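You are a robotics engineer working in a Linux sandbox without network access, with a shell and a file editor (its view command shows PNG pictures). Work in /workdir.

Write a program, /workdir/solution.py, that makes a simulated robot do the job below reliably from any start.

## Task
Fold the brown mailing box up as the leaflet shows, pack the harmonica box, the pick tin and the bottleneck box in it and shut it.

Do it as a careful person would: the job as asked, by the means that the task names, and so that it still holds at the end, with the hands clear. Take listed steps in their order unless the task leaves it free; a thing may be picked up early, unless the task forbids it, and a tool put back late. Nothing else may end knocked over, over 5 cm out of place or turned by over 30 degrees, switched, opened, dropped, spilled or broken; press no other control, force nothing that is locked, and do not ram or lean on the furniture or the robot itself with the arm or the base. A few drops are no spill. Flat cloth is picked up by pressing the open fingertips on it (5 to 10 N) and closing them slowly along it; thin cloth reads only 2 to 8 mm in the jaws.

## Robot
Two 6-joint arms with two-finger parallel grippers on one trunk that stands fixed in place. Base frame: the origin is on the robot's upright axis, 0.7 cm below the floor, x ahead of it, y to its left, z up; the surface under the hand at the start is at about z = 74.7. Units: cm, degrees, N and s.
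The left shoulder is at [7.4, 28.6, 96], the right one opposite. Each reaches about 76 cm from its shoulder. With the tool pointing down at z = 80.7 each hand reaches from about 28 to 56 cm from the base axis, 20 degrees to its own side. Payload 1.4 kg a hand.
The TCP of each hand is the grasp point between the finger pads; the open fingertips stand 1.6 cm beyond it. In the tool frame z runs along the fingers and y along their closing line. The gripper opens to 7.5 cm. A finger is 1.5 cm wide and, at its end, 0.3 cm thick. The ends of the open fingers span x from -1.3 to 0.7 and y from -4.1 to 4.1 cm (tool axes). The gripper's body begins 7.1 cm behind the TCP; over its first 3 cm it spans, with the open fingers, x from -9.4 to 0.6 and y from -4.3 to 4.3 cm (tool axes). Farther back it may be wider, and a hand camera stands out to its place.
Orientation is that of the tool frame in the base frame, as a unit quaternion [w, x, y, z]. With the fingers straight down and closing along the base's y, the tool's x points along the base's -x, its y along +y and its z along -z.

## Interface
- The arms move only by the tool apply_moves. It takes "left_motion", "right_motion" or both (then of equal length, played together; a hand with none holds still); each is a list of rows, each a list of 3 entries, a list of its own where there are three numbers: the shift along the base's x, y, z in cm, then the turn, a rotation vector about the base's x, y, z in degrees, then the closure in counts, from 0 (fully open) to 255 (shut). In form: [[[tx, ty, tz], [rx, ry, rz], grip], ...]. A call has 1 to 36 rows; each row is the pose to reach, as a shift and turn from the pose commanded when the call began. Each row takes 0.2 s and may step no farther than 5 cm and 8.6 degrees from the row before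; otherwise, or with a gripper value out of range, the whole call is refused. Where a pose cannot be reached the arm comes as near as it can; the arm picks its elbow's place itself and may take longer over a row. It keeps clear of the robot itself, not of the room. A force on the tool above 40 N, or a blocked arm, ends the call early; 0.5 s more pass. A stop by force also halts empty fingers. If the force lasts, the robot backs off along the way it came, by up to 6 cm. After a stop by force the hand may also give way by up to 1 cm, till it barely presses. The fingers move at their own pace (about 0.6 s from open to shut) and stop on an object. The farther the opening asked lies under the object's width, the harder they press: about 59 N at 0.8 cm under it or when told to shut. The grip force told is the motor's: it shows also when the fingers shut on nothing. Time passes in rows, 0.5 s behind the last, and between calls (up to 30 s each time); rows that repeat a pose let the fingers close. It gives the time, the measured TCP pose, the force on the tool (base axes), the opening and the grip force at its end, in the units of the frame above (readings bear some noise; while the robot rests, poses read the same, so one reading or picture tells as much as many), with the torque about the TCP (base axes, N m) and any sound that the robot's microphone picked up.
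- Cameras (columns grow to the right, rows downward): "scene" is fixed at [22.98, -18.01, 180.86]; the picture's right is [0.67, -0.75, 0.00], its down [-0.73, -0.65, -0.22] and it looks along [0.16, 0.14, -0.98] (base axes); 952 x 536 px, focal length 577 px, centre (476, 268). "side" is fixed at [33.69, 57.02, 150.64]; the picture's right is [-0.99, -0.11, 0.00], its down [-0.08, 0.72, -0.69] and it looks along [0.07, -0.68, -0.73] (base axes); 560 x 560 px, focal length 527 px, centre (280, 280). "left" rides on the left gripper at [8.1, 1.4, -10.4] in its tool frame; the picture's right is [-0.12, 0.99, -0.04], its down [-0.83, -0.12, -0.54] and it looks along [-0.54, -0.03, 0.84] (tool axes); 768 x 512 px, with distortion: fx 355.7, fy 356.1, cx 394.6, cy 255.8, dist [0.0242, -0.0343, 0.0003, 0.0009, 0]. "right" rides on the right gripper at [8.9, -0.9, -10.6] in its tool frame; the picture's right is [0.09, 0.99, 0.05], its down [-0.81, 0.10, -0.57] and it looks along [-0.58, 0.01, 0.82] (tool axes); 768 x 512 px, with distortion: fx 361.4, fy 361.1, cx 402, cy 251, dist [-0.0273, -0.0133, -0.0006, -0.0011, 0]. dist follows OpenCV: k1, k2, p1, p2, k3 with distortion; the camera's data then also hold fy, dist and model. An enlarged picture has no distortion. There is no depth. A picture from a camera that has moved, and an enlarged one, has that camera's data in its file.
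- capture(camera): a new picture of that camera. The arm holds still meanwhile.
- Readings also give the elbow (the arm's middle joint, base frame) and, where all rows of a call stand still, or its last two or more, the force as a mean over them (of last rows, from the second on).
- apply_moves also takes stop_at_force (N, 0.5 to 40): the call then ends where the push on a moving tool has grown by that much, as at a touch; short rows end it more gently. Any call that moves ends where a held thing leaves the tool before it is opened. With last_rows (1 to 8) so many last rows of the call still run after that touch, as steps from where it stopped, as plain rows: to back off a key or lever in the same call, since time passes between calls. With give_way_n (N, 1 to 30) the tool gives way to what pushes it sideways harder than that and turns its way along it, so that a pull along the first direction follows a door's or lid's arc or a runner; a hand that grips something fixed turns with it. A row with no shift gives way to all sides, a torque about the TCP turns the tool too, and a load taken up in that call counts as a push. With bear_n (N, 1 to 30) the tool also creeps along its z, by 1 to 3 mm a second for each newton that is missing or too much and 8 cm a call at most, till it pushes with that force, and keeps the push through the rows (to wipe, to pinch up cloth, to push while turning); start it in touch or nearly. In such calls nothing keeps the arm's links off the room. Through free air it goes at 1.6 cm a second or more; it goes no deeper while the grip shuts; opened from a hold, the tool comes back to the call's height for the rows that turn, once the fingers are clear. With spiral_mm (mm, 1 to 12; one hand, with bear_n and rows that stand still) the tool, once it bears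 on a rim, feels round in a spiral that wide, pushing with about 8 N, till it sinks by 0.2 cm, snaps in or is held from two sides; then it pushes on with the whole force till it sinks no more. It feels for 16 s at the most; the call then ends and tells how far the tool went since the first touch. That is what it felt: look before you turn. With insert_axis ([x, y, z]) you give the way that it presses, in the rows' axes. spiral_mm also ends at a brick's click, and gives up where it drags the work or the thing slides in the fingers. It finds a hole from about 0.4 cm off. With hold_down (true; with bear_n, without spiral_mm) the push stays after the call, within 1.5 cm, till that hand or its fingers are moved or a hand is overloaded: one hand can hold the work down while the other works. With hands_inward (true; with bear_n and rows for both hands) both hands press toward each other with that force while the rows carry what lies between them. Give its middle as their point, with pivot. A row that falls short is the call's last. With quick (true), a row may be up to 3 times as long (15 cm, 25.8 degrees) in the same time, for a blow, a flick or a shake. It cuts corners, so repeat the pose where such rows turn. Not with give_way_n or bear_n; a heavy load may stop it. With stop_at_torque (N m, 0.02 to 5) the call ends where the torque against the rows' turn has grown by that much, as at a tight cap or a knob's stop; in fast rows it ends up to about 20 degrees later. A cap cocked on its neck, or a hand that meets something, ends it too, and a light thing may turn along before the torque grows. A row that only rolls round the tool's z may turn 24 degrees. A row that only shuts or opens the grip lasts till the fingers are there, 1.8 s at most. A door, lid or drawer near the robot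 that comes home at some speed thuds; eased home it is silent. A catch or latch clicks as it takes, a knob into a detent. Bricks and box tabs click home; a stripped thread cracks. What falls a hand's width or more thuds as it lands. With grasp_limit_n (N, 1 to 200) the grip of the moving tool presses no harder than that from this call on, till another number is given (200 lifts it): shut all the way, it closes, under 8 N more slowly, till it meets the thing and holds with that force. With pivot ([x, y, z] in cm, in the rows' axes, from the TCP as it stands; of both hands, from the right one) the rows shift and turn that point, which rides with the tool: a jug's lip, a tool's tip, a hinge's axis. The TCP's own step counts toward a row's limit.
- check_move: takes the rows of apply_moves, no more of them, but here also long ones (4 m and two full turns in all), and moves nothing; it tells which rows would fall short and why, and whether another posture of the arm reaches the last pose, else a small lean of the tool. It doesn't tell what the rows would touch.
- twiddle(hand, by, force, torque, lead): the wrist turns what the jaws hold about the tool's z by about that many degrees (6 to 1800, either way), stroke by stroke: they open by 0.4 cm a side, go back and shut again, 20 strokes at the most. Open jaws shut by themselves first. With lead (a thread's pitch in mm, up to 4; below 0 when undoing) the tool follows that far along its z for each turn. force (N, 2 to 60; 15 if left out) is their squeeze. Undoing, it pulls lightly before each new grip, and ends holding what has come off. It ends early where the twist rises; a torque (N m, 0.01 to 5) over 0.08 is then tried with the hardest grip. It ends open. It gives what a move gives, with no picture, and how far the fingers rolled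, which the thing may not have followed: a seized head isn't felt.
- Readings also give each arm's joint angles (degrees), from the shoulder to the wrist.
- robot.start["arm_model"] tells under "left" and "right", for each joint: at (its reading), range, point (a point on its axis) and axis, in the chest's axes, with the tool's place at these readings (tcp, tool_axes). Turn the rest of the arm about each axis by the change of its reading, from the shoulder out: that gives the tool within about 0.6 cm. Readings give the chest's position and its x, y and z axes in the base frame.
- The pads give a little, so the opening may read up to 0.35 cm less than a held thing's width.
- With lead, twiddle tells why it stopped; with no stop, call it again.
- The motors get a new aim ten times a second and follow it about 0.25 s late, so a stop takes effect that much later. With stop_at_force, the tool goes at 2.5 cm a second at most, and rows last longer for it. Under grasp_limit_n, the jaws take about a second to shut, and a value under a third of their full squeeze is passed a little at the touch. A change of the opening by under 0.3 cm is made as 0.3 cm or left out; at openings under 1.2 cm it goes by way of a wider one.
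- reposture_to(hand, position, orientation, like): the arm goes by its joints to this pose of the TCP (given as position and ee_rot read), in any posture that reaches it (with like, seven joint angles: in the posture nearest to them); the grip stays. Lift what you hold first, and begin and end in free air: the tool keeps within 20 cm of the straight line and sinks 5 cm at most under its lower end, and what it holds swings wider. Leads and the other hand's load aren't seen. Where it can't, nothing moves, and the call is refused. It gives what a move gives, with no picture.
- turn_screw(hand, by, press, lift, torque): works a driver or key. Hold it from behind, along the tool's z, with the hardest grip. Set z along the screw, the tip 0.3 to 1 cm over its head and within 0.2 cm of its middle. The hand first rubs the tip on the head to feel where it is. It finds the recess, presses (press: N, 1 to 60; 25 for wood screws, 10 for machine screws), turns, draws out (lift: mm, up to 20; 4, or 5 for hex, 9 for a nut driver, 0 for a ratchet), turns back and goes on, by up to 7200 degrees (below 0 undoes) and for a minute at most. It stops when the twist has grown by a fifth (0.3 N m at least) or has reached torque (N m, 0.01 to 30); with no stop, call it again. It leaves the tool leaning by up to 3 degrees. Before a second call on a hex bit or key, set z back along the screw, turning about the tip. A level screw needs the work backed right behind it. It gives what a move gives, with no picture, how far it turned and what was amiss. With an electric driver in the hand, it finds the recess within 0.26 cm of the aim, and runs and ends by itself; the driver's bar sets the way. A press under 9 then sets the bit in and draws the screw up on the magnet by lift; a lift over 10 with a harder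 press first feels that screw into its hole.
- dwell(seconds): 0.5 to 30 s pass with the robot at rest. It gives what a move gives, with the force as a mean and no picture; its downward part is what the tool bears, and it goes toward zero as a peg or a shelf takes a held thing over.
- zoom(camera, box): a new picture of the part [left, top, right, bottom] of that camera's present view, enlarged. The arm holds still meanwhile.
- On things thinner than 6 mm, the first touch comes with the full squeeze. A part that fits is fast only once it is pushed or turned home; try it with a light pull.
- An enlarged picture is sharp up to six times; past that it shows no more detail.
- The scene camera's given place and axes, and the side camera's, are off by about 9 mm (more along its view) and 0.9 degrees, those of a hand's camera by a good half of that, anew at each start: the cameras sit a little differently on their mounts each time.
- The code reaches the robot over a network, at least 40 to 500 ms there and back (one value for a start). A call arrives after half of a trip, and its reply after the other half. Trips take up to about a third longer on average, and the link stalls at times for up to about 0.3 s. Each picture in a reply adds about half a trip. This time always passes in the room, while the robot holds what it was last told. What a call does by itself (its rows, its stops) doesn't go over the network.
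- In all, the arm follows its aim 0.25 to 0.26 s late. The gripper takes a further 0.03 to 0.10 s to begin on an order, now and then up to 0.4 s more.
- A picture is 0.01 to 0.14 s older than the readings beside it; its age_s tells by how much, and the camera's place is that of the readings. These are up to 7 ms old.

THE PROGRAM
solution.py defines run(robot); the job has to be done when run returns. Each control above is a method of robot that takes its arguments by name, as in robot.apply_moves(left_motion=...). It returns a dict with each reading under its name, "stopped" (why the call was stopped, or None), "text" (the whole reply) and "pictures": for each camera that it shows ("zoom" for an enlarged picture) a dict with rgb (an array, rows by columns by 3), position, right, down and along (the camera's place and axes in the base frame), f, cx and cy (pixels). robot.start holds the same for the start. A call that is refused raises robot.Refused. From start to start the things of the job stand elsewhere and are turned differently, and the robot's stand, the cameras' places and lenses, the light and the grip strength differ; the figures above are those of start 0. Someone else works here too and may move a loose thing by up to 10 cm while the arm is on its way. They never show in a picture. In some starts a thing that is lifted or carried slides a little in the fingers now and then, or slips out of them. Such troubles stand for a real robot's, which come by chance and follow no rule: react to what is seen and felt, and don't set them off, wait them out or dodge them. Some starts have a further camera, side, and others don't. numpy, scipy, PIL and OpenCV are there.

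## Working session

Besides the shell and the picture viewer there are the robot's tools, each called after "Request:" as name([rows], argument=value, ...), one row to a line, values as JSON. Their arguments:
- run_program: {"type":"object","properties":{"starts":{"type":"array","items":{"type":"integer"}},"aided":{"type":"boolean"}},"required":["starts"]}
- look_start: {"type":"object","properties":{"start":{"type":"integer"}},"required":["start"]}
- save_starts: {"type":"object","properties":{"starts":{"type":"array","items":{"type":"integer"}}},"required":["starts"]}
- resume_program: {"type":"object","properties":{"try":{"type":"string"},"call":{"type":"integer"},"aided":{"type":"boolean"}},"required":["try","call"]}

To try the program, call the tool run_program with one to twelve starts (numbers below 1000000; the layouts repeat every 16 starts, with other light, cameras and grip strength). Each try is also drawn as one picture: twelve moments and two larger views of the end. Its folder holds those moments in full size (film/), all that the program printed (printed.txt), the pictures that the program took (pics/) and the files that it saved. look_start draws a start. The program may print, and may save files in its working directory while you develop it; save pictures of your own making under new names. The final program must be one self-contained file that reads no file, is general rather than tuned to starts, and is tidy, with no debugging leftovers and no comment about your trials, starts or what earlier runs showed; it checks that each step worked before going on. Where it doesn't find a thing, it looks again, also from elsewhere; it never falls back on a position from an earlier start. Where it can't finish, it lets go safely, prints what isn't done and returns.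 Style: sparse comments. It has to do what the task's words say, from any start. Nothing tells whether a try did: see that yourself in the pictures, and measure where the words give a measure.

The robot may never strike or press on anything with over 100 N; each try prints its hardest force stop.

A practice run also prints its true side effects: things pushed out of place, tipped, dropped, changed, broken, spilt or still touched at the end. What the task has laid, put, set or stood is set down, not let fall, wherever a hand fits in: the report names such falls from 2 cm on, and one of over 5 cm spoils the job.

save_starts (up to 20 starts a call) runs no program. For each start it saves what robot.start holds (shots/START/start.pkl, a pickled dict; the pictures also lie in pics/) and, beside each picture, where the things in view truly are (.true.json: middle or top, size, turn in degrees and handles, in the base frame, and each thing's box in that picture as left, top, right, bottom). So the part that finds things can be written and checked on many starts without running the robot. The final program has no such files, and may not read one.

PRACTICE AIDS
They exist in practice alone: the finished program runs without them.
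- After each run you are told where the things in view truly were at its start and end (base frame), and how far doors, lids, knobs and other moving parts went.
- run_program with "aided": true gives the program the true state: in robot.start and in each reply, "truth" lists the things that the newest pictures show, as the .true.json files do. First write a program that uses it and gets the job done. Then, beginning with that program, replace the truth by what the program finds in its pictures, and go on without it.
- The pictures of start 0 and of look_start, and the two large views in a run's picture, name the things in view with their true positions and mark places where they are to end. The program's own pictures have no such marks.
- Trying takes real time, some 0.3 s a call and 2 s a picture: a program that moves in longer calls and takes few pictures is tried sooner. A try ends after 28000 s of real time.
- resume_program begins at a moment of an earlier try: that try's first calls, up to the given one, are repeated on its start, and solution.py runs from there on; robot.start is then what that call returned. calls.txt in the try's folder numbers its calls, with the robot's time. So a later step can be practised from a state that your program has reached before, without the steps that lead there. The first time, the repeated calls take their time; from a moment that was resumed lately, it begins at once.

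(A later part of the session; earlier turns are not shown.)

```bash
cd /workdir && cat src/view.py src/belief.py src/rig.py
```

```text
# ---------------------------------------------------------------- pictures

class View:
    """A picture with its camera. `shift` (turn in degrees about `pivot`, then cm) corrects the camera's place."""

    def __init__(self, pic):
        self.rgb = np.asarray(pic['rgb'])
        self.h, self.w = self.rgb.shape[:2]
        u, _, vt = np.linalg.svd(np.column_stack([pic['right'], pic['down'], pic['along']]))
        self.R0, self.p0 = u @ vt, V(*pic['position'])
        self.f = V(pic['f'], pic.get('fy') or pic['f'])
        self.c = V(pic['cx'], pic['cy']) - 0.5
        self.dist = np.zeros(5) if pic.get('dist') is None else V(*pic['dist'])
        self.pivot = self.p0
        self.free = np.ones((self.h, self.w), np.uint8)
        self.place(np.zeros(6))
        log = np.log(cv2.GaussianBlur(self.rgb.astype(np.float32), (0, 0), 0.7) + 12)
        self.tones = log @ np.float32([[1 / 3, 1.4, 0.5], [1 / 3, -1.4, 0.5], [1 / 3, 0, -1.0]])

    def place(self, shift):
        self.shift = shift
        turn = from_rotvec(shift[:3])
        self.R, self.p = turn @ self.R0, self.pivot + turn @ (self.p0 - self.pivot) + shift[3:]

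    def project(self, P):
        d = (np.asarray(P, float) - self.p) @ self.R
        z = np.maximum(d[..., 2], 0.05)
        x, y = d[..., 0] / z, d[..., 1] / z
        k1, k2, p1, p2, k3 = self.dist
        r = np.minimum(x * x + y * y, 1.1 * ((self.c / self.f) ** 2).sum())
        s = 1 + r * (k1 + r * (k2 + r * k3))
        xc, yc = np.clip(x, -2, 2), np.clip(y, -2, 2)
        return self.c + self.f * np.stack([x * s + 2 * p1 * xc * yc + p2 * (r + 2 * xc * xc),
                                           y * s + 2 * p2 * xc * yc + p1 * (r + 2 * yc * yc)], -1)

    def rays(self, uv):
        xy = cv2.undistortPoints(((np.reshape(uv, (-1, 1, 2)) - self.c) / self.f), np.eye(3), self.dist)[:, 0]
        d = np.column_stack([xy, np.ones(len(xy))]) @ self.R.T
        return d / np.linalg.norm(d, axis=1)[:, None]

    def on_level(self, uv, z):
        d = self.rays(uv)
        return self.p + d * ((z - self.p[2]) / d[:, 2:])

    def sample(self, image, uv):
        uv = uv.astype(np.float32)
        return cv2.remap(image, uv[..., 0], uv[..., 1], cv2.INTER_LINEAR, borderMode=cv2.BORDER_REPLICATE)

    def hide(self, points, margin=0.0):
        depth = (points - self.p) @ self.R[:, 2]
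        if depth.max() > 1.5:
            hull = cv2.convexHull(np.clip(self.project(points[depth > 1]), -5000, 5000).astype(np.int32))
            cv2.fillConvexPoly(self.free, hull, 0)
            cv2.polylines(self.free, [hull], True, 0, int(min(2 * margin * self.f[0] / depth.max() + 3, 400)))

    def shows(self, uv):
        u, v = np.rint(np.clip(uv[..., 0], 0, self.w - 1)).astype(int), np.rint(np.clip(uv[..., 1], 0, self.h - 1)).astype(int)
        return (u > 2) & (u < self.w - 3) & (v > 2) & (v < self.h - 3) & (self.free[v, u] > 0)


class EdgeLines:
    """For each border sample of the box in a view: the picture's edges near it, and how it moves with the unknowns."""

    def __init__(self, view, box, basis, width):
        k, P, along, out, face = box.edges(view.p)
        uv = view.project(P)
        D = np.stack([view.project(P + 0.01 * e) - uv for e in np.eye(3)], -1) / 0.01
        t = np.einsum('nij,nj->ni', D, along)
        scale = view.f[0] / np.maximum((P - view.p) @ view.R[:, 2], 1)
        keep = view.shows(uv) & (np.linalg.norm(t, axis=1) > 0.2 * scale) & ((P - view.p) @ view.R[:, 2] > 2)
        k, P, out, face, uv, D, t, scale = (a[keep] for a in (k, P, out, face, uv, D, t, scale))
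        self.k, self.uv = k, uv
        self.weight = np.minimum(np.linalg.norm(t, axis=1) / scale, 1) * np.where(EDGE_CREASE[k] > 0, 0.4, 1.0)
        t = t / np.linalg.norm(t, axis=1)[:, None]
        n = t[:, ::-1] * [1, -1]
        n = n * np.where(np.einsum('ni,nij,nj->n', n, D, out) < 0, -1, 1)[:, None]
        self.n = n
        g = np.einsum('ni,nij->nj', n, D)
        self.J = np.hstack([np.einsum('nj,njk->nk', g, box.jacobian(k, P)),
                            -np.radians(np.cross(P - view.pivot - view.shift[3:], g)), -g]) @ basis
        self.sigma = np.hypot(0.6, scale * np.where(EDGE_CREASE[k] > 0, 0.09, 0.04))
        apart = (uv - uv[:, None]) / scale[:, None, None]
        together = (abs(dot(apart, n[:, None])) < 0.2) & (abs(dot(apart, t[:, None])) < 0.3) & (abs(t @ t.T) > 0.95)
        self.weight /= np.maximum(together @ self.weight, 1)
        self.spread = np.linalg.norm(self.J, axis=1) * width
        self.at, self.strength = np.zeros((len(k), 6)), np.zeros((len(k), 6))
        if not len(k):
            return
        reach = int(np.clip(np.max(2.5 * self.spread + 3 * self.sigma), 8, 90))
        steps = np.arange(-reach - 3, reach + 4)
        grid = uv[:, None] + steps[None, :, None] * n[:, None]
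        side = (np.clip(0.12 * scale, 1, 2.5)[:, None] * t)[:, None]
        profile = sum(view.sample(view.tones, grid + j * side) for j in range(-2, 3)) / 5
        step = (profile[:, 4:] + profile[:, 3:-1] - profile[:, 1:-3] - profile[:, :-4]) / 2
        size = np.linalg.norm(step, axis=2)
        # A cut is darker than the face beside it, unless it looks up; then either of its borders may show.
        cut, upward = (EDGE_CREASE[k] == 0)[:, None] * -2 * HALF_CARD * dot(g, face)[:, None], out[:, 2:] > 0.6
        size[(cut > 1) & ~upward & (step[:, :, 0] > 0)] *= 0.15
        a, b, c = size[:, :-2], size[:, 1:-1], size[:, 2:]
        peak = (b >= a) & (b > c) & view.shows(grid[:, 3:-3])
        floor = 0.03 + 2 * np.percentile(size, 35, axis=1)[:, None]
        strength = np.where(peak, b ** 3 / (b ** 3 + floor ** 3), 0)
        at = steps[3:-3] + np.clip(0.5 * (a - c) / np.minimum(a - 2 * b + c, -1e-6), -0.5, 0.5)
        at, strength = np.hstack([at, at - cut]), np.hstack([strength, 0.7 * strength * (upward & (cut > 1))])
        rank = strength * np.exp(-0.5 * (at / (2 * self.spread + 4 * self.sigma)[:, None]) ** 2)
        best = np.argsort(-rank, 1)[:, :6]
        self.at, self.strength = np.take_along_axis(at, best, 1), np.take_along_axis(strength, best, 1)


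CLUTTER, SEEN = 0.12, 0.45


def settle(lines, x, x0, blurs):
    """Robust least squares on edge candidates, from blurred to sharp; unknowns are in units of their doubt."""
    J, at, strength, sigma, weight = lines.J, lines.at, lines.strength, lines.sigma, lines.weight
    for blur in blurs:
        s = np.hypot(sigma, blur)
        r = at - (J @ x)[:, None]
        like = strength * np.exp(-0.5 * (r / s[:, None]) ** 2)
        share = like / (like.sum(1) + CLUTTER)[:, None] * (0.35 * weight / s ** 2)[:, None]
        H = (J * share.sum(1)[:, None]).T @ J + np.eye(len(x))
        x = x + np.linalg.solve(H, J.T @ (share * r).sum(1) - (x - x0))
    like = (strength * np.exp(-0.5 * ((at - (J @ x)[:, None]) / s[:, None]) ** 2)).max(1)
    return x, H, like, 0.35 * weight @ np.log((1 + like / CLUTTER) / 3) - 0.5 * (x - x0) @ (x - x0)


class Fit:
    """Fits the box and the camera's shift to a view's edges; they are `mean` + `basis` @ x, with x of spread 1."""

    def __init__(self, view, mean, basis):
        rng = np.random.default_rng(0)
        self.x = np.zeros(basis.shape[1])
        for width, starts in ((1.0, 70), (1.0, 15), (0.5, 6), (0.2, 3), (0.05, 1), (0.0, 1)):
            self.put(view, mean + basis @ self.x)
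            lines = EdgeLines(view, self.box, basis, width)
            blurs = [lines.spread * b for b in (0.7, 0.5, 0.35, 0.35, 0.25, 0.18, 0.12, 0.08, 0.05, 0.05)]
            runs = [settle(lines, rng.normal(size=len(self.x)) * width * (j > 1), -self.x,
                           blurs[(0, 5, 2)[min(j, 2)]:]) for j in range(starts)]
            step, self.H, like, self.score = max(runs, key=lambda r: r[3])
            self.x = self.x + step
        self.put(view, mean + basis @ self.x)
        cut = lines.weight * (EDGE_CREASE[lines.k] == 0)
        self.support = float(cut @ like / (cut.sum() + 1e-6))
        self.good = self.support > (0.3 if self.score > 0 else SEEN) and cut @ like > 15

    def put(self, view, values):
        self.box = Box(zip(KEYS, values))
        view.place(values[len(KEYS):])


class Belief:
    """A Kalman estimate of the box, of both arms' errors and of where the cameras truly sit."""

    def __init__(self):
        mount, stand = np.r_[[0.4] * 3, [0.4] * 3], np.r_[[1.0] * 3, [0.9] * 3]
        parts = {'box': (0, np.full(len(KEYS), 0.1)), 'left arm': (ARM_ERROR, ARM_DOUBT), 'right arm': (ARM_ERROR, ARM_DOUBT),
                 'left': (0, mount), 'right': (0, mount), 'scene': (0, stand), 'side': (0, stand)}
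        ends = np.cumsum([len(doubt) for _, doubt in parts.values()])
        self.part = {name: slice(end - len(parts[name][1]), end) for name, end in zip(parts, ends)}
        self.x = np.concatenate([mean + 0 * doubt for mean, doubt in parts.values()])
        self.C = np.diag(np.concatenate([doubt for _, doubt in parts.values()]) ** 2)
        self.locked = set()

    @property
    def box(self):
        return Box(zip(KEYS, self.x))

    def expect(self, key, value, doubt):
        i = KEYS.index(key)
        self.C[i, :] = self.C[:, i] = 0
        self.x[i], self.C[i, i] = value, doubt ** 2

    def lock(self, angles):
        self.locked.update(angles)
        for name, angle in angles.items():
            self.expect(name, angle, 0.3)

    def loosen(self, keys, doubt):
        for i in map(KEYS.index, set(keys) - self.locked):
            self.C[i, i] += doubt ** 2

    def distrust(self, arm):
        part = self.part[arm.name + ' arm']
        self.C[part, part] += np.diag(ARM_DOUBT ** 2)

    def measure(self, A, values, noise):
        gain = self.C @ A.T @ np.linalg.inv(A @ self.C @ A.T + noise ** 2 * np.eye(len(A)))
        self.x += gain @ (values - A @ self.x)
        self.C -= gain @ A @ self.C

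    def prior(self, view):
        """Mean and basis of the box and the view's shift, and how the whole estimate follows them."""
        M = np.vstack([np.eye(len(self.x))[self.part['box']], view.terms])
        cov = M @ self.C @ M.T
        cov[-6:, -6:] += view.scatter
        basis = np.linalg.cholesky(cov + 1e-8 * np.eye(len(cov)))
        return M @ self.x, basis, np.linalg.solve(basis, M @ self.C).T

    def absorb(self, view):
        mean, basis, follow = self.prior(view)
        fit = Fit(view, mean, basis)
        if fit.good:
            self.x += follow @ fit.x
            self.C -= follow @ (np.eye(len(mean)) - np.linalg.inv(fit.H)) @ follow.T
        view.place((mean + basis @ fit.x * fit.good)[len(KEYS):])
        return fit

    def weigh(self, views, guesses, least=SEEN):
        """Takes in views under the guess that explains them best. A guess is its odds and {key: (value, doubt)}.

        Tells the largest share of the box's edges that one of the views bears out; up to `least` nothing is taken in.
        """
        outcomes = []
        for odds, guess in guesses:
            belief = copy.deepcopy(self)
            for key, (value, doubt) in guess.items():
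                belief.expect(key, value, doubt)
            fits = [belief.absorb(view) for view in views]
            outcomes.append((odds + sum(fit.score for fit in fits), belief, fits))
        _, best, fits = max(outcomes, key=lambda outcome: outcome[0])
        support = max(fit.support * fit.good for fit in fits)
        if support > least:
            self.x[:], self.C = best.x, best.C
        return support


# ---------------------------------------------------------------- the robot

def find_fingertip(view, tip, R, y):
    """The picture point of the fingertip's corner that is expected at `y` along the closing line, or None."""
    centre = view.project(tip + R @ V(0.55, y, 0))
    up = unit(centre - view.project(tip + R @ V(0.6, y + 0.05 * np.sign(y), -1)))
    right, k, step = V(-up[1], up[0]), view.f[0] / np.linalg.norm(tip - view.p), 0.02
    a, b = np.arange(-1.8, 1.8, step), np.arange(1.8, -3, -step)
    red = view.sample(view.rgb, centre + k * (a[None, :, None] * right + b[:, None, None] * up)).max(2)
    dark = cv2.threshold(red, 0, 1, cv2.THRESH_BINARY_INV + cv2.THRESH_OTSU)[1]
    dark = cv2.morphologyEx(dark, cv2.MORPH_OPEN, np.ones((11, 7), np.uint8))
    count, labels, stats, _ = cv2.connectedComponentsWithStats(dark)
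    if count < 2:
        return None
    i = 1 + np.argmax(stats[1:, cv2.CC_STAT_AREA])
    finger, top = labels == i, stats[i, cv2.CC_STAT_TOP]
    if not 3 < top < len(b) - 55 or finger[top + 10].sum() * step > 0.75 or finger[top + 50].sum() * step > 1.6:
        return None
    return centre + k * ((a[0] + np.flatnonzero(finger[top + 4]).mean() * step) * right + (b[top] + step / 2) * up)


class Rig:
    clicks = 0

    def __init__(self, robot):
        self.robot = robot
        self.left, self.right = self.arms = [Arm(name, robot.start) for name in ('left', 'right')]
        self.fixed = {name: View(pic) for name, pic in robot.start['pictures'].items() if name in ('scene', 'side')}
        self.belief = Belief()
        for arm in self.arms:
            arm.error = self.belief.x[self.belief.part[arm.name + ' arm']]

    @property
    def box(self):
        return self.belief.box

    @property
    def holder(self):
        return self.left.holding or self.right.holding

    def other(self, arm):
        return self.right if arm is self.left else self.left

    def call(self, control, **arguments):
        reply = getattr(self.robot, control)(**arguments)
        self.clicks += len(re.findall('heard:.*click', reply['text']))
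        if 'left_position' in reply:
            for arm in self.arms:
                arm.read(reply)
        return reply

    def move(self, arm, path, step=3.0, turn=7.0, rest=0, resumes=4, **options):
        """Takes a hand through waypoints (pose, opening, push); what is left out or None stays."""
        now, rows = (arm.aim, arm.wanted_opening, arm.push), []
        for waypoint in path:
            goal = [old if new is None else new for new, old in itertools.zip_longest(waypoint, now)]
            shift = between(now[0], goal[0])
            asked = between(*(Posture(arm.side, T).pushing(push) for T, _, push in (now, goal)))
            count = int(max(norm(shift[3:]) / step, norm(shift[:3]) / turn, norm(asked[3:]) / 4.4, norm(asked[:3]) / 8,
                            norm((goal[2] - now[2])[:3]) / (4 if now[2].any() else 2), 0.1) + 0.99)
            rows += [(nudged(now[0], shift * u), goal[1], now[2] + (goal[2] - now[2]) * u) for u in np.arange(1, count + 1) / count]
            now = goal
        rows += rows[-1:] * rest
        return all(self.play(arm, rows[i:i + 36], options, resumes) for i in range(0, len(rows), 36))

    def play(self, arm, rows, options, resumes):
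        wanted = [arm.as_read(T, push) for T, _, push in rows]
        poses = [Posture(arm.side, T).pushing(row[2]) for T, row in zip(wanted, rows)]
        motion = [[((T - arm.sent) @ V(*-TIP, 1))[:3].tolist(), rotvec((T @ inv(arm.sent))[:3, :3]).tolist(),
                   int(np.clip(round(255 * (1 - row[1] / FULL_OPENING)), 0, 255))] for T, row in zip(poses, rows)]
        reply = self.call('apply_moves', **{arm.name + '_motion': motion}, **options)
        short = re.search(r'row (\d+):.*?short by ([\d.]+) cm and ([\d.]+)', reply['text'])
        before, last = arm.sent, int(short.group(1)) - 1 if short else -1
        arm.wanted, (_, arm.wanted_opening, arm.push), arm.sent = wanted[last], rows[last], poses[last]
        if reply['stopped']:
            other = self.other(arm)
            held, push = other.aim, other.push
            for each in self.arms:
                each.wanted, each.sent, each.push, each.astray = each.reading, each.reading, NO_PUSH, True
            if not (resumes and re.search(r'left the tool|\(%s hand\)' % other.name, reply['text'])):
                return False
            row = re.search(r'stopped in row (\d+)', reply['text'])
            return ((not push.any() or self.go(other, held, None, push))
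                    and self.move(arm, rows[int(row.group(1)) - 1 if row else -1:], resumes=resumes - 1, **options))
        if short:
            back = between(poses[last], ([before] + poses)[last])
            back *= min(1, (float(short.group(2)) + float(short.group(3)) / 5) / (norm(back[3:]) + norm(back[:3]) / 5 + 0.01))
            arm.wanted, arm.sent, arm.astray = nudged(arm.wanted, back), nudged(arm.sent, back), True
        return norm(rows[last][0] - rows[-1][0]) < 0.5

    def go(self, arm, T=None, opening=None, push=None, **options):
        return self.move(arm, [(T, opening, push)], **options)

    def hold(self, seconds=8):
        self.call('dwell', seconds=seconds)

    def regain(self, arm):
        """After a stop the commanded pose is only roughly known; in free air this sets it anew."""
        if arm.astray:
            p, R = split(arm.sent @ pose(-TIP))
            try:
                self.call('reposture_to', hand=arm.name, position=p.tolist(), orientation=np.roll(Rotation.from_matrix(R).as_quat(), 1).tolist())
                arm.astray = False
            except self.robot.Refused:
                pass

    def home_in(self, arm, T, within=0.15, tries=2):
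        """Makes up for the joints' friction till the hand is where it should be."""
        for _ in range(tries):
            miss = T[:3, 3] - arm.tip
            if norm(miss) > within:
                self.go(arm, pose(miss * min(1, 1.5 / norm(miss))) @ arm.aim)

    def view(self, camera, centre=None, size=None):
        """A new picture, enlarged to `size` cm around `centre` if that is given, placed by the present estimate."""
        arm = {'left': self.left, 'right': self.right}.get(camera)
        if centre is None:
            view = View(self.call('capture', camera=camera)['pictures'][camera])
        else:
            whole = self.view(camera) if arm else self.fixed[camera]
            if not arm:
                whole.place(self.belief.x[self.belief.part[camera]].copy())
            half = min(whole.f[0] * size / 2 / np.linalg.norm(centre - whole.p), whole.h / 2 - 1)
            middle = np.clip(whole.project(centre), half, V(whole.w, whole.h) - half)
            part = [int(v) for v in (*(middle - half), *(middle + half))]
            view = View(self.call('zoom', camera=camera, box=part)['pictures']['zoom'])
        return self.placed(view, camera)

    def placed(self, view, camera):
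        arm = {'left': self.left, 'right': self.right}.get(camera)
        part = self.belief.part
        view.terms = np.zeros((6, len(self.belief.x)))
        if arm:
            posture = Posture(arm.side, arm.reading)
            J = posture.joint_effects() * JOINT_SCATTER
            view.pivot, view.scatter = posture.tip, J @ J.T + np.diag(np.repeat([0.1, 0.04], 3) ** 2)
            view.terms[:, part[camera + ' arm']] = posture.error_terms(arm.push)
            view.terms[:, part[camera]] = np.kron(np.eye(2), posture.R)
        else:
            view.terms[:, part[camera]] = np.eye(6)
            view.scatter = np.diag(np.repeat([0.015, 0.03], 3) ** 2)
        view.place(view.terms @ self.belief.x)
        for each in self.arms:
            T = each.pose
            for piece in hand_pieces(each.opening, each.camera)[:6 if each is arm else None]:
                view.hide(moved(T, piece), 0.25 if each is arm else 0.6)
            for a, b, radius in Posture(each.side, T).links() if each is not arm else []:
                view.hide(np.linspace(a, b, 6), radius + 0.5)
        return view

    def sight_fingers(self, arm):
        """Learns from the fingertips in a hand's picture how its camera sits on the hand."""
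        view = self.view(arm.name, arm.tip, 10)
        view.place(np.zeros(6))
        ys = [0.0] if arm.opening < 0.3 else [s * (arm.opening / 2 + 0.12) for s in (1, -1)]
        tip, R = split(arm.reading)
        found = [find_fingertip(view, tip, R, y) for y in ys]
        if any(uv is None for uv in found):
            return False
        corners = moved(arm.reading, np.array([(0.55, y, 0) for y in ys]))
        expected = view.project(corners)
        A = np.zeros((expected.size, len(self.belief.x)))
        for j, nudge in enumerate(np.kron(np.eye(2), R).T):
            view.place(0.05 * nudge)
            A[:, self.belief.part[arm.name].start + j] = (view.project(corners) - expected).ravel() / 0.05
        self.belief.measure(A, (np.array(found) - expected).ravel(), 0.003 * view.f[0])
        return True
```

```bash
cd /workdir && cat src/plan.py
```

```text
# ---------------------------------------------------------------- planning

TIP_BALLS, FINGER_BALLS = 12, 52
HOLD = force(-12 * EZ)
FAIR = 0.25
Option = collections.namedtuple('Option', 'score cost stroke arm grip hold')
Stage = collections.namedtuple('Stage', 'T opening angles floor press', defaults=({}, np.eye(4), 0))


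def lean(degrees):
    return turned(-EX, degrees)


def spot(out, up, inward=0.0):
    """A hand's frame beside a crease, with the jaws across it and leaning `inward`."""
    return shifted(0, out, -up) @ lean(inward)


def on_flap(angle, radius):
    """The frame of a hand that holds a flap by its faces, `radius` from the crease."""
    return lean(angle - 90) @ shifted(z=-radius)


def grips(places, tilts, cost):
    """Ways to set the hand in a frame: along its x, tilted about the closing line, either way round."""
    ways = list(itertools.product(places, tilts, (0, 180)))
    return (np.array([shifted(x) @ turned(EY, tilt) @ turned(EZ, flip) for x, tilt, flip in ways]),
            np.array([cost(x, tilt) for x, tilt, _ in ways]))


def pokes():
    """Ways to point shut fingers at a spot from above."""
    tilts = [(0, 0)] + list(itertools.product((20, 38), range(0, 360, 45)))
    Rs = np.array([rot(EZ, way) @ rot(EX, tilt) @ rot(EZ, roll) @ DOWN for tilt, way in tilts for roll in range(0, 360, 45)])
    return pose(R=Rs)


def gap(balls, others):
    (P, r), (Q, s) = balls, others
    Q, s = Q.reshape(-1, 3), np.broadcast_to(s, Q.shape[:-1]).ravel()
    return ((cdist(P.reshape(-1, 3), Q) - s).min(1).reshape(P.shape[:-1]) - r).min(-1)


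def hand_at(arm, T, opening):
    balls = hand_balls(opening, arm.camera)
    return moved(T, balls[:, :3]), balls[:, 3]


def nearest(distances, held):
    """The least of these distances; the fingers may touch what is `held`."""
    for name in distances.keys() & held:
        distances[name][..., :FINGER_BALLS] = np.inf
    return np.min(list(distances.values()), 0)


def room(balls, box, floor=None, held=()):
    """How far balls are from the table and the box. In the blank's frame, if the floor's pose in it is given."""
    P, r = balls
    distances = box.distances(P, floor)
    distances['table'] = P[..., 2] - (box['z'] if floor is None else 0)
    return (nearest(distances, held) - r)[..., TIP_BALLS if held else 0:].min(-1)


class Stroke:
    """A hand's work on the box: its stages in the frame `base`, the grips to choose from and the panels it touches."""

    def __init__(self, base, stages, ways, held, back_off=4.0, helper=None, only=None):
        self.base, self.stages, (self.grips, self.costs) = base, stages, ways
        self.held, self.back_off, self.helper, self.only = held, back_off, helper, only
        first = base @ stages[0].T @ self.grips @ shifted(z=-back_off)
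        self.poses = np.stack([first] + [stage.floor @ base @ stage.T @ self.grips for stage in stages], 1)
        self.rooms = self.shuns = None

    def room(self, arm, box):
        if self.rooms is None:
            self.rooms = np.min([room(hand_at(arm, self.poses[:, i], stage.opening), box.but(stage.angles), stage.floor, self.held)
                                 for i, stage in enumerate(self.stages[:1] + self.stages)], 0)
        return 0.5 + self.rooms


class Planner(Rig):
    """Scores are in cm of clearance, or the like of it; 1 is ample and 0 is none."""

    lid_spread = False

    def clear_of_things(self, balls, held=(), floor=None):
        """How far balls are from the things on the table; the box's contents go with it if its floor is given a pose."""
        P, r = balls
        inside = P if floor is None else moved(self.box.T @ inv(floor), P)
        distances = {name: prism.distance(inside if name in self.contents else P) for name, prism in self.things.items()}
        return (nearest({**distances, 'far': 0 * P[..., 0] + 30}, held) - r).min(-1)

    def scores(self, arm, stroke, box):
        poses = box.T @ stroke.poses
        scores = np.minimum(arm.ease(poses).min(1), 1)
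        if scores.max() <= 0:
            return scores
        limits = [scores, stroke.room(arm, box)]
        for i, stage in enumerate(stroke.stages, 1):
            hand = hand_at(arm, poses[:, i], stage.opening)
            limits += [self.clear_of_things(hand, stroke.held, box.T @ stage.floor) / 1.5]
            if stage.press:
                limits += [arm.ease(Posture(arm.side, poses[:, i]).pushing(force(-stage.press * EZ))),
                           -self.table.beside(hand[0][:, :TIP_BALLS]).max(1) / 2]
        if self.other(arm).holding:
            apart = gap(self.bulk(arm, poses), self.bulk(self.other(arm), self.holder.on(box))).min(1)
            limits += [np.interp(apart, [1, 1.5, 2.7, 5], [0, FAIR / 2, FAIR, 1])]
        if stroke.shuns is not None:
            limits += [(gap(self.bulk(arm, poses[:, -1]), self.bulk(self.other(arm), stroke.shuns)) - 1) / 4]
        return np.min(limits, 0)

    def bulk(self, arm, T=None):
        return arm.bulk(Posture(arm.side, arm.pose if T is None else T))

    def way_cost(self, arm, T):
        return np.abs(Posture(arm.side, T).q - Posture(arm.side, arm.pose).q).max(-1) / 1000

    def options(self, stroke, box):
        """The best grips for a stroke; where it needs a helper, each with the best hold of the other hand."""
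        for arm in [arm for arm in self.arms if not arm.holding and stroke.only in (None, arm)]:
            scores = self.scores(arm, stroke, box)
            costs = stroke.costs + self.way_cost(arm, box.T @ stroke.poses[:, 0])
            best = [i for i in np.argsort(costs - scores) if scores[i] > 0]
            if best and not stroke.helper:
                yield Option(scores[best[0]], costs[best[0]], stroke, arm, stroke.grips[best[0]], None)
            elif best:
                holds, poses, hold_scores, hold_costs = self.holds(self.other(arm), stroke, box)
                helper, radii = self.bulk(self.other(arm), box.T @ poses)
                for i in best[::len(best) // 20 + 1]:
                    worker = self.bulk(arm, box.T @ stroke.poses[i])[0].reshape(poses.shape[1], -1, len(radii), 3)
                    apart = np.min([gap((helper[:, k], radii), (balls, radii)) for k, balls in enumerate(worker)], 0)
                    both = np.minimum(np.minimum(hold_scores, scores[i]), (apart - 1) / 4)
                    j = np.argmax(both - hold_costs - (both <= 0))
                    yield Option(both[j], hold_costs[j] + costs[i], stroke, arm, stroke.grips[i], holds[j])

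    def choose(self, strokes, box):
        options = [option for stroke in strokes for option in self.options(stroke, box) if option.score > 0]
        return max(options, key=lambda o: o.score - o.cost - (o.score < FAIR), default=Option(0, 0, None, None, None, None))

    def holds(self, arm, stroke, box):
        """The ways in which `arm` can steady the box: grips, poses, scores and costs. By default shut fingers press on it."""
        if isinstance(stroke.helper, Stroke):
            ways = stroke.helper
            return ways.grips, ways.poses, self.scores(arm, ways, box), ways.costs + self.way_cost(arm, box.T @ ways.poses[:, 0])
        states = [box.but(stage.angles) for stage in stroke.stages[::-2]]
        points = block((-5.5, 0, 5.5), (-5.5, 0, 6.5), [0.3])
        for name, ys in (('lid', (17, 24)), ('front', [-12])):
            if name in stroke.helper and all(abs(state[n]) < 4 for state in states for n in lineage(name)):
                points += block((-4.5, 4.5), ys, [0.3])
        poses = np.concatenate(np.array([pose(p) for p in points])[:, None] @ pokes())
        scores = np.minimum(arm.ease(Posture(arm.side, box.T @ poses).pushing(HOLD)), arm.ease(box.T @ poses @ shifted(z=-4)))
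        keep = np.argsort(-scores)[:max((scores > 0).sum(), 1)]
        poses, scores = poses[keep], np.minimum(scores[keep], 1)
        for state in states:
            scores = np.minimum(scores, room(hand_at(arm, poses, 0), state, np.eye(4), ['floor']) * 1.5)
        stays = np.abs(box.T @ poses - arm.aim).max((1, 2)) < 1
        stays &= self.way_cost(arm, box.T @ poses) < 0.008
        return poses, poses[:, None], scores, self.way_cost(arm, box.T @ poses) + 0.5 * (1 + poses[:, 2, 2]) + 0.2 * ~stays

    def lid_room(self, T):
        """How far from other things and the robot's shelf the lid would lie, while it is raised and laid on the table."""
        outline = self.box.but({'tip': 0, 'back': 0, 'lid': 0}).outline()
        P = moved(T, outline[outline[:, 1] > 14.7])
        return np.minimum(self.clear_of_things((P, 0)), P[..., 0].min(-1) - 14) if self.lid_spread else np.inf

    def places(self):
        """The poses that the box can be slid to, each with its way there; those first where both hands reach all round it."""
        box = self.box
        here, step = V(*(box[key] for key in PLACE)), V(2, 3, 10)
        low, high = np.int32((V((25, -22, here[2] - 205), (51, 43, here[2] + 205)) - here) / step)
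        cells = np.array(sorted(block(*map(range, np.minimum(low, 0), np.maximum(high, 0) + 1)), key=any))
        goals = here + cells * step
        T = pose(goals * [1, 1, 0] + box['z'] * EZ, from_rotvec(goals * EZ))
        outline = moved(T, box.but({'tip': 0, 'back': box['back'] - box['tip'] / 3}).outline())
        support = self.table.beside(moved(T, np.array(block((-4, 4), (-13, 14), [0]) + [(0, 29, 0)]))).max(1)
        shelf = (outline[..., 0] + 7 * (outline[..., 2] < box['z'] + 2.5)).min(1) - 15
        limits = [self.clear_of_things((outline, 0), floor=T) - 0.3, shelf, 65 - outline[..., 0].max(1), -support]
        good = (limits[0] > 0.5) & (self.lid_room(T) > 1.3)
        for arm in [arm for arm in self.arms if arm.holding]:
            limits += [arm.ease(T @ arm.holding.held) - 0.1]
            good &= (arm.ease(T @ arm.holding.held @ shifted(z=-5)) > 0) & (arm.ease(T @ inv(box.T) @ arm.holding.on(box)) > FAIR)
        free = np.all([limit > min(limit[0] - 0.1, 0) for limit in limits], 0)
        goals, good, tree = goals[free], (good & (np.min(limits, 0) > 0))[free], KDTree(cells[free])
        lengths, before = dijkstra(tree.sparse_distance_matrix(tree, 1.8, output_type='coo_matrix'), indices=0, return_predecessors=True)
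        boxes = [box.but(dict(zip(PLACE, goal))) for goal in goals]
        for i in np.argsort(lengths):
            boxes[i].way = boxes[before[i]].way + [boxes[i]] if before[i] >= 0 else []
        off = np.column_stack([goals[:, 0] - 40, goals[:, 1] + 5 * cosd(goals[:, 2]), wrap(goals[:, 2], 180) / 4])
        return [boxes[i] for i in np.argsort(norm(off, axis=1) + 1.2 * lengths) if good[i] and lengths[i] < np.inf]

    def place_for(self, rate, score):
        """A place for the box that rates well, or None if none beats this score."""
        best = None
        for rank, box in enumerate(self.places()):
            there = rate(box)
            if there > score + 0.05:
                best, score = box, there
            if best and score > max(0.75 - rank / 400, 0.5):
                break
        return best

    def route(self, arm, goal, opening, load=None):
        """Poses on a clear way to `goal`, or None. `load` is what the hand holds, as balls in its frame."""
        def blend(at):
            return np.maximum(1 - np.abs(at[:, None] - np.arange(4)), 0)
        ends, box, rng = np.array([arm.aim, goal]), self.box, np.random.default_rng(0)
        q = Posture(arm.side, ends).q
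        shares = np.r_[np.linspace(0, 1, 8, False), np.linspace(1, 2, 26, False), np.linspace(2, 3, 9)]
        seeds = Posture(arm.side, np.array([[shifted(z=max(box['z'] + height - T[2, 3], 0)) @ T for T in ends]
                                            for height in (0, 7, 12, 18, 26, 34)])).q
        for scatter, count, slack in ((0, 1, 0.1), (10, 6, 0.3), (25, 12, 0.4), (10, 8, 0.5), (20, 12, 0.7), (6, 8, 1.0)):
            vias = np.concatenate([seeds + (k > 0) * scatter * rng.normal(size=seeds.shape) * V(1, 0.5, 0.5, 1, 1, 2) for k in range(count)])
            knots = np.array([[q[0], *pair, q[1]] for pair in np.clip(vias, [-140, -60, 48, -77, -75, -108], [140, 100, 160, 77, 75, 108])])
            T = hand_pose(arm.side, blend(shares) @ knots)
            hand, bulk = hand_at(arm, T, max(opening, arm.opening)), self.bulk(arm, T)
            parts = [hand, (bulk[0][..., 4:, :], bulk[1][4:])] + ([(moved(T, load[0]), load[1])] if load else [])
            clear = np.min([np.minimum(room(part, box), self.clear_of_things(part)) for part in parts]
                           + [6 * arm.ease(T), gap(bulk, self.bulk(self.other(arm))) - 1.5], 0)
            turn = np.degrees(norm(np.diff(T[..., :3, :3], axis=1), axis=(2, 3)) / 1.414)
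            rows = np.cumsum(np.maximum(norm(np.diff(T[..., :3, 3], axis=1), axis=2) / 3.8, turn / 7.2), 1)
            rows = np.pad(rows, ((0, 0), (1, 0)))
            needed = np.minimum(np.minimum(clear[:, :1] + 0.5 * rows, clear[:, -1:] + 0.5 * (rows[:, -1:] - rows)) - 0.4, 2.0)
            short = np.maximum(needed - clear, 0).max(1)
            ranks = np.argsort(rows[:, -1] + 40 * short)
            i, seeds = ranks[0], knots[ranks[:6], 1:3] if scatter else seeds
            if short[i] < slack:
                return [*hand_pose(arm.side, blend(np.interp(steps(0, rows[i, -1], 1), rows[i], shares)[1:-1]) @ knots[i]), goal]
        return None

    def travel(self, arm, goal, opening=None, load=None):
        opening = arm.wanted_opening if opening is None else opening
        self.let_up(arm)
        way = self.route(arm, goal, opening, load)
        if way is None or gap(self.bulk(arm, goal), self.bulk(self.other(arm))) < 2:
            self.park(self.other(arm))
            way = self.route(arm, goal, opening, load)
        if way is None or not self.move(arm, [(T, opening) for T in way], step=4.4, turn=8):
            raise Mishap('the %s hand found no clear way' % arm.name)
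        self.regain(arm)

    def park(self, arm):
        if arm.holding:
            return
        self.let_up(arm)
        goal = pose((17, 54 * arm.side, 99), rot(EZ, 50 * arm.side) @ DOWN)
        if norm(goal - arm.aim) > 1:
            self.move(arm, [(T,) for T in self.route(arm, goal, arm.opening) or [arm.aim]], step=4.4, turn=8)

    def let_up(self, arm):
        """Takes a hand off the blank that it has been steadying."""
        if arm.push.any():
            self.move(arm, [(None, None, NO_PUSH), (arm.aim @ shifted(z=-4),)])

    def steady(self, arm, hold):
        T = self.box.T @ hold
        if not (arm.push.any() and self.way_cost(arm, T) < 0.008 and norm(T - arm.aim) < 2):
            self.travel(arm, T @ shifted(z=-4), 0)
            if not self.move(arm, [(T @ shifted(z=-1),), (T,), (None, None, HOLD)], step=1.5):
                raise Mishap('the %s hand was stopped' % arm.name)
```

```bash
cd /workdir && sed -n 1,270p src/job.py
```

```text
# ---------------------------------------------------------------- folding

WALL, LID = PANELS['front'].reach, PANELS['lid'].reach
PRESS = 26
BROKEN, RAISED, TIPPED = 7, 38, 48
CATCHES = ((0, -3, 19, 5), (3, -4, 24, 7), (0, -5, 17, 5), (-3, -2, 28, 9))


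def kept(angle):
    """The angle that a crease springs back to."""
    return 0.59 * angle


def flap_of(name, tilt, best=0):
    """A flap's length and the ways to set a hand across its crease."""
    span = 6 if 'side' in name else 4
    return PANELS[name].reach, grips(steps(-span, span, 2), np.linspace(-tilt, tilt, 5), lambda x, t: abs(x - best) / (20 if best else 50) + 8 * abs(t) / tilt ** 2)


def ear_grips(crease):
    up = np.sign(crease[2, 0])
    return grips([0.85 * up], up * np.arange(-135, -44, 15), lambda x, t: abs(abs(t) - 90) / 150)


def closing(angle, length=LID):
    """A finger behind the lid when that stands at this angle from the table. Past upright the other one backs the box."""
    back = min(angle - np.interp(angle, [20, 60], [0, 10]), 90)
    tilt, opening = np.interp(angle, [20, 100], [-45, -35]), np.interp(angle, [100, 120], [0, 7.4])
    bite = np.interp(angle, [50, 100, 125], [2, 5.5, 8.6]) if angle < 125 else length + np.interp(angle, [150, 157], [5, 5.8]) / cosd(angle)
    along = max(angle, 104 + tilt)
    out, up = WALL * heading(back) + length * heading(angle) - bite * heading(along) + 0.2 * heading(angle - 90)
    return Stage(spot(out, up, tilt) @ shifted(y=opening / 2), opening, {'back': back, 'lid': angle - back})


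def righting(back, lid):
    """A finger low on a lid that has sprung open, so that it rights the back wall and hardly bends the lid."""
    out, up = WALL * heading(back) + 2.2 * heading(back + lid - 5)
    return Stage(spot(out, up, -35) @ shifted(y=3.7), 7.4, {'back': back, 'lid': lid})


def tucking(angle, flap, tilt=-30):
    """The jaws round the lid's front edge, one fingertip on the flap and one on the lid, seen from the front crease."""
    out, up = V(-18.3, WALL + HALF_CARD) + LID * heading(180 - angle) + 2.7 * heading(183 - angle - flap)
    return Stage(spot(out, up, tilt) @ shifted(y=-2.2), 4.4, {'back': 90, 'lid': angle - 90, 'flap': flap})


FRONT_PANELS = lineage('inner') + ['front ear+', 'front ear-']
ROLLED = {**dict.fromkeys(lineage('front ear+') + lineage('front ear-'), 89), 'front': 90, 'top': 80, 'inner': 100}
SPRUNG = [roughly({'front': front, 'top': top, 'inner': inner, 'side+': sides, 'side-': sides})
          for front, sides in ((56, 78), (88, 66)) for top, inner in ((8, 5), (52, 8), (48, 65))]
SHUT = dict(back=88, lid=94, flap=85)
AJAR = [roughly(dict(zip(SHUT, angles)), doubt) for *angles, doubt in
        ((86, 81, 88, 2), (87, 86, 42, 2), (84, 67, 48, 6), (56, 55, 52, 6), (54, 38, 56, 6))]
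MIDDLE_GRIPS = grips((-1.5, 0, 1.5), range(-40, 41, 10), lambda x, t: abs(x) / 20 + abs(t) / 100)
FRONT_GRIP, PRESSED = spot(-0.33, 1.8), Stage(spot(-0.33, 1), 1, ROLLED, press=22)
WALL_GRIP, WALL_STOP = spot(-0.33, 3.4), spot(0.2, 3.8, -40)
ON_LID = spot(-0.3, 6.1, 10) @ shifted(y=-2.2)


class Work:
    """A hand set for a stroke."""

    def __init__(self, rig, stroke, arm, grip):
        self.rig, self.stroke, self.arm, self.grip = rig, stroke, arm, grip
        self.helper = self.held = None

    @property
    def base(self):
        return self.rig.box.T @ self.stroke.base

    def at(self, T):
        return self.base @ T @ self.grip

    @property
    def before(self):
        return self.at(self.stroke.stages[0].T) @ shifted(z=-self.stroke.back_off)

    @property
    def now(self):
        return inv(self.base) @ self.arm.pose @ inv(self.grip)

    @property
    def height(self):
        return -self.now[2, 3]

    def on(self, box):
        """Where a hand that holds the box is when the box lies so."""
        return box.frames()['floor'] @ self.held

    def push(self, out, up, lever=(0, 0, 0)):
        R = self.base[:3, :3]
        return force(R @ V(0, out, -up), R @ lever)

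    def arrive(self):
        self.rig.travel(self.arm, self.before, self.stroke.stages[0].opening)

    def follow(self, path, **options):
        if not self.rig.move(self.arm, path, **options):
            raise Mishap('the %s hand was stopped' % self.arm.name)
        if self.rig.holder and self.rig.holder.arm.empty:
            raise Mishap('the box has slipped')

    def move(self, path, **options):
        self.follow([(None if w[0] is None else self.at(w[0]), *w[1:]) for w in path], **options)

    def go(self, T=None, opening=None, push=None, **options):
        self.move([(T, opening, push)], **options)

    def leave(self, opening):
        self.go(None, opening, NO_PUSH)
        self.rig.go(self.arm, self.arm.aim @ shifted(z=-self.stroke.back_off), step=2)


class Folder(Finder):
    misses = 0

    def begin(self, *strokes, rate=None):
        """Slides the box to where one of these strokes can be made, if need be, and sets a hand for it."""
        first_hold, rate = self.holder, rate or (lambda box: self.choose(strokes, box).score)
        for _ in range(4 * bool(self.walls())):
            score = rate(self.box) * (self.lid_room(self.box.T) > 0.3)
            goal = score < FAIR and self.place_for(rate, score)
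            if goal:
                self.carry(goal.way)
            elif score < FAIR / 2 and first_hold and self.holder is first_hold:
                self.change_hold(strokes[0])
            else:
                break
        rate(self.box)
        return self.set_hands(self.choose(strokes, self.box))

    def set_hands(self, option):
        """Brings a hand before its stroke, and the other to the box if the stroke needs that."""
        _, _, stroke, arm, grip, hold = option
        if arm is None:
            raise Mishap('no hand reaches')
        work, planned = Work(self, stroke, arm, grip), self.box.T
        work.arrive()
        if isinstance(stroke.helper, Stroke):
            work.helper = Work(self, stroke.helper, self.other(arm), hold)
            work.helper.arrive()
            self.look([work.helper.arm.name])
        elif not stroke.helper:
            self.park(self.other(arm))
        if not self.look([arm.name]):
            self.review(arm)
            if not self.look([arm.name]):
                self.belief.distrust(arm)
                self.look([arm.name])
        if norm(between(planned, self.box.T) / [4, 4, 4, 1, 1, 1]) > 2:
            raise Mishap('the box has moved')
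        if hold is not None and not work.helper:
            self.steady(self.other(arm), hold)
        self.home_in(arm, work.before)
        return work

    def break_crease(self, name):
        """One fingertip pins the blank while the other catches the flap's edge, and the hand rolls over the first."""
        def rolled(angle, width):
            return spot(reach - width, 0.3, angle) @ shifted(y=width / 2 - angle / 120)

        def pinning(lever, inward, angle=0):
            return work.push(-inward, -PRESS, -lever * lean(angle)[:3, 1])
        along, tilt, squeeze, inward = CATCHES[self.misses % len(CATCHES)]
        reach, ways = flap_of(name, 15, along)
        astride = Stage(spot(reach / 2 - 0.4, HALF_CARD, tilt), reach + 2.2, press=PRESS)
        work = self.begin(Stroke(self.box.crease(name), [astride, Stage(rolled(32, 6), 6, {name: 38}, press=PRESS)],
                                 ways, [name], 1.6))
        self.expect({name: 16})
        work.move([(astride.T,), (None, None, pinning(0.3, 0))], step=0.8)
        work.move([(None, reach + 2.2 - 2.4 * u, pinning(2.5 * u, inward * u)) for u in steps(0.2, 1, 0.16)], rest=1, grasp_limit_n=squeeze)
        width = work.arm.opening
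        here = shifted(*(work.now - rolled(0, width))[:2, 3])
        work.move([(here @ rolled(a, width), reach - 1, pinning(width / 2, inward * (1 - a / 34), a)) for a in 34 * steps(0, 1, 0.07) ** 1.5], rest=3)
        work.leave(FULL_OPENING)
        self.review(work.arm)
        self.misses = self.misses + 1 if self.box[name] < BROKEN else 0

    def stand_up(self, name, angle):
        """Shuts the jaws on a slightly raised flap, which stands it up, and leans it on to `angle`."""
        reach, ways = flap_of(name, 30)
        edge = reach * cosd(self.box[name])
        down = spot(edge + 0.7, 0, -3) @ shifted(y=-3.5)
        work = self.begin(Stroke(self.box.crease(name), [Stage(down, 7, press=8), Stage(on_flap(angle, 2.5), 0.3, {name: angle})],
                                 ways, [name], 3.5))
        self.expect({name: kept(angle) - 6})
        work.move([(down, None, work.push(0, -4)), (spot(edge / 2 - 0.8, 0, -3), edge, work.push(0, -7))], step=1, grasp_limit_n=55)
        path = [(spot(np.interp(w, [0, 2.8, 5], [0.5, 2.4, 1.7]), np.interp(w, [0, 3], [1.6, 0])), w * (w > 1.2)) for w in steps(edge, 0, 0.45)]
        work.move(path)
        work.go(spot(0, 2.0), 0, work.push(0, -2), rest=4)
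        radius = work.height
        path = [(on_flap(a, radius),) for a in steps(90, angle, 7)]
        work.move(path, rest=3)
        work.move(path[::-1])
        edge = reach * cosd(kept(angle))
        work.go(spot(edge / 2, radius), edge + 2.5)
        work.leave(edge + 2.5)
        self.review(work.arm, 1.5)

    def overbend(self, name, angle):
        """One fingertip pins the blank while the other shuts and draws a raised flap far past upright."""
        def bending(a):
            tilt = min((a - start) * 0.8, 34, (187 - a) * 0.8)
            width = (pin * cosd(tilt) + reach * cosd(a - tilt) + HALF_CARD if a < 90 + tilt
                     else (pin * sind(a) + HALF_CARD * (1 + cosd(a))) / sind(a - tilt))
            return Stage(spot(-pin, HALF_CARD, tilt) @ shifted(y=width / 2), width, {name: a}, press=24)

        def pressing(stage):
            return stage.T, stage.opening, work.push(-3, -stage.press, -stage.T[:3, 1] * stage.opening / 2)
        reach, ways = flap_of(name, 20)
        start = self.box[name]
        pin = min(7.2 - reach * cosd(start), reach + 0.9, 3.6 if name == 'top' else 6)
        down = Stage(spot(reach * cosd(start) + 0.9, HALF_CARD) @ shifted(y=-3.75), FULL_OPENING)
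        work = self.begin(Stroke(self.box.crease(name), [down] + [bending(a) for a in steps(start, angle, 40)], ways, [name], 6))
        self.expect({name: kept(angle) - 3})
        work.move([(shifted(z=-0.5) @ down.T,), (spot(3.75 - pin, 0.6),)], step=1.5)
        path = [pressing(bending(a)) for a in steps(start, angle, 8)]
        work.move(path, step=1, rest=5, grasp_limit_n=30)
        self.hold()
        work.move(path[:len(path) // 4:-1], step=1)
        work.go(shifted(y=0.7) @ bending(start + 20).T, FULL_OPENING, NO_PUSH)
        work.leave(FULL_OPENING)
        self.review(work.arm)

    def walls(self):
        return [name for name in ('side+', 'side-', 'front') if self.box[name] > (80 if name == 'front' else RAISED)]

    def wall_holds(self, floors, bends=None):
        """The strokes that take a wall and go with the floor through these places, which bend creases by `bends`."""
        box, strokes = self.box, []
        for name in self.walls():
            edge, grip = WALL * cosd(box[name]), FRONT_GRIP if name == 'front' else on_flap(88, 1.8)
            stages = [Stage(spot(edge / 2 + grip[1, 3], 1.6), abs(edge) + 3)]
            stages += [Stage(grip, 1 if bends else 4, bend, floor) for floor, bend in zip(floors, bends or itertools.repeat({}))]
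            ways = grips((-6.9, -5, -2.6, 0, 2.6, 5, 6.9), range(-54, 55, 9), lambda x, t: abs(t) / 200)
            strokes += [Stroke(box.crease(name), stages, ways, FRONT_PANELS if name == 'front' else [name], 5.5)]
        return strokes

    def take(self, work):
        """The hand takes a wall by its faces and keeps it."""
        work.go(work.stroke.stages[0].T, step=1.5)
        work.go(work.stroke.stages[1].T, 0, grasp_limit_n=55, rest=4)
        work.held = work.stroke.base @ shifted(z=1.8 - work.height) @ work.stroke.stages[1].T @ work.grip
        work.arm.holding = work
        return work

    def release(self, work):
        work.arm.holding = None
        work.leave(4.5)
        self.review(work.arm, 1.5)

    def rock(self, work, name, first, last):
        """Tips the held box over a crease, which the table then bends."""
        work.follow([(self.box.T @ PANELS[name].bent(-tip) @ work.held, None, force(-min(tip / 4, 4) * EZ))
                     for tip in steps(first, last, 5)], rest=2)

    def carry(self, whole_way):
        """Slides the box through these places, in as many holds as it takes. A tipped box is set upright meanwhile."""
        holder, way, tip = self.holder, whole_way, self.box['tip']
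        while not holder:
            option = self.choose(self.wall_holds([inv(self.box.T) @ box.T for box in [self.box] + way[::-3]]), self.box)
            if option.score > FAIR or len(way) < 2:
                break
            way = way[:len(way) * 3 // 4]
        work = holder or self.take(self.set_hands(option))
        self.park(self.other(work.arm))
        if tip > 5:
            self.lay_lid(0)
```

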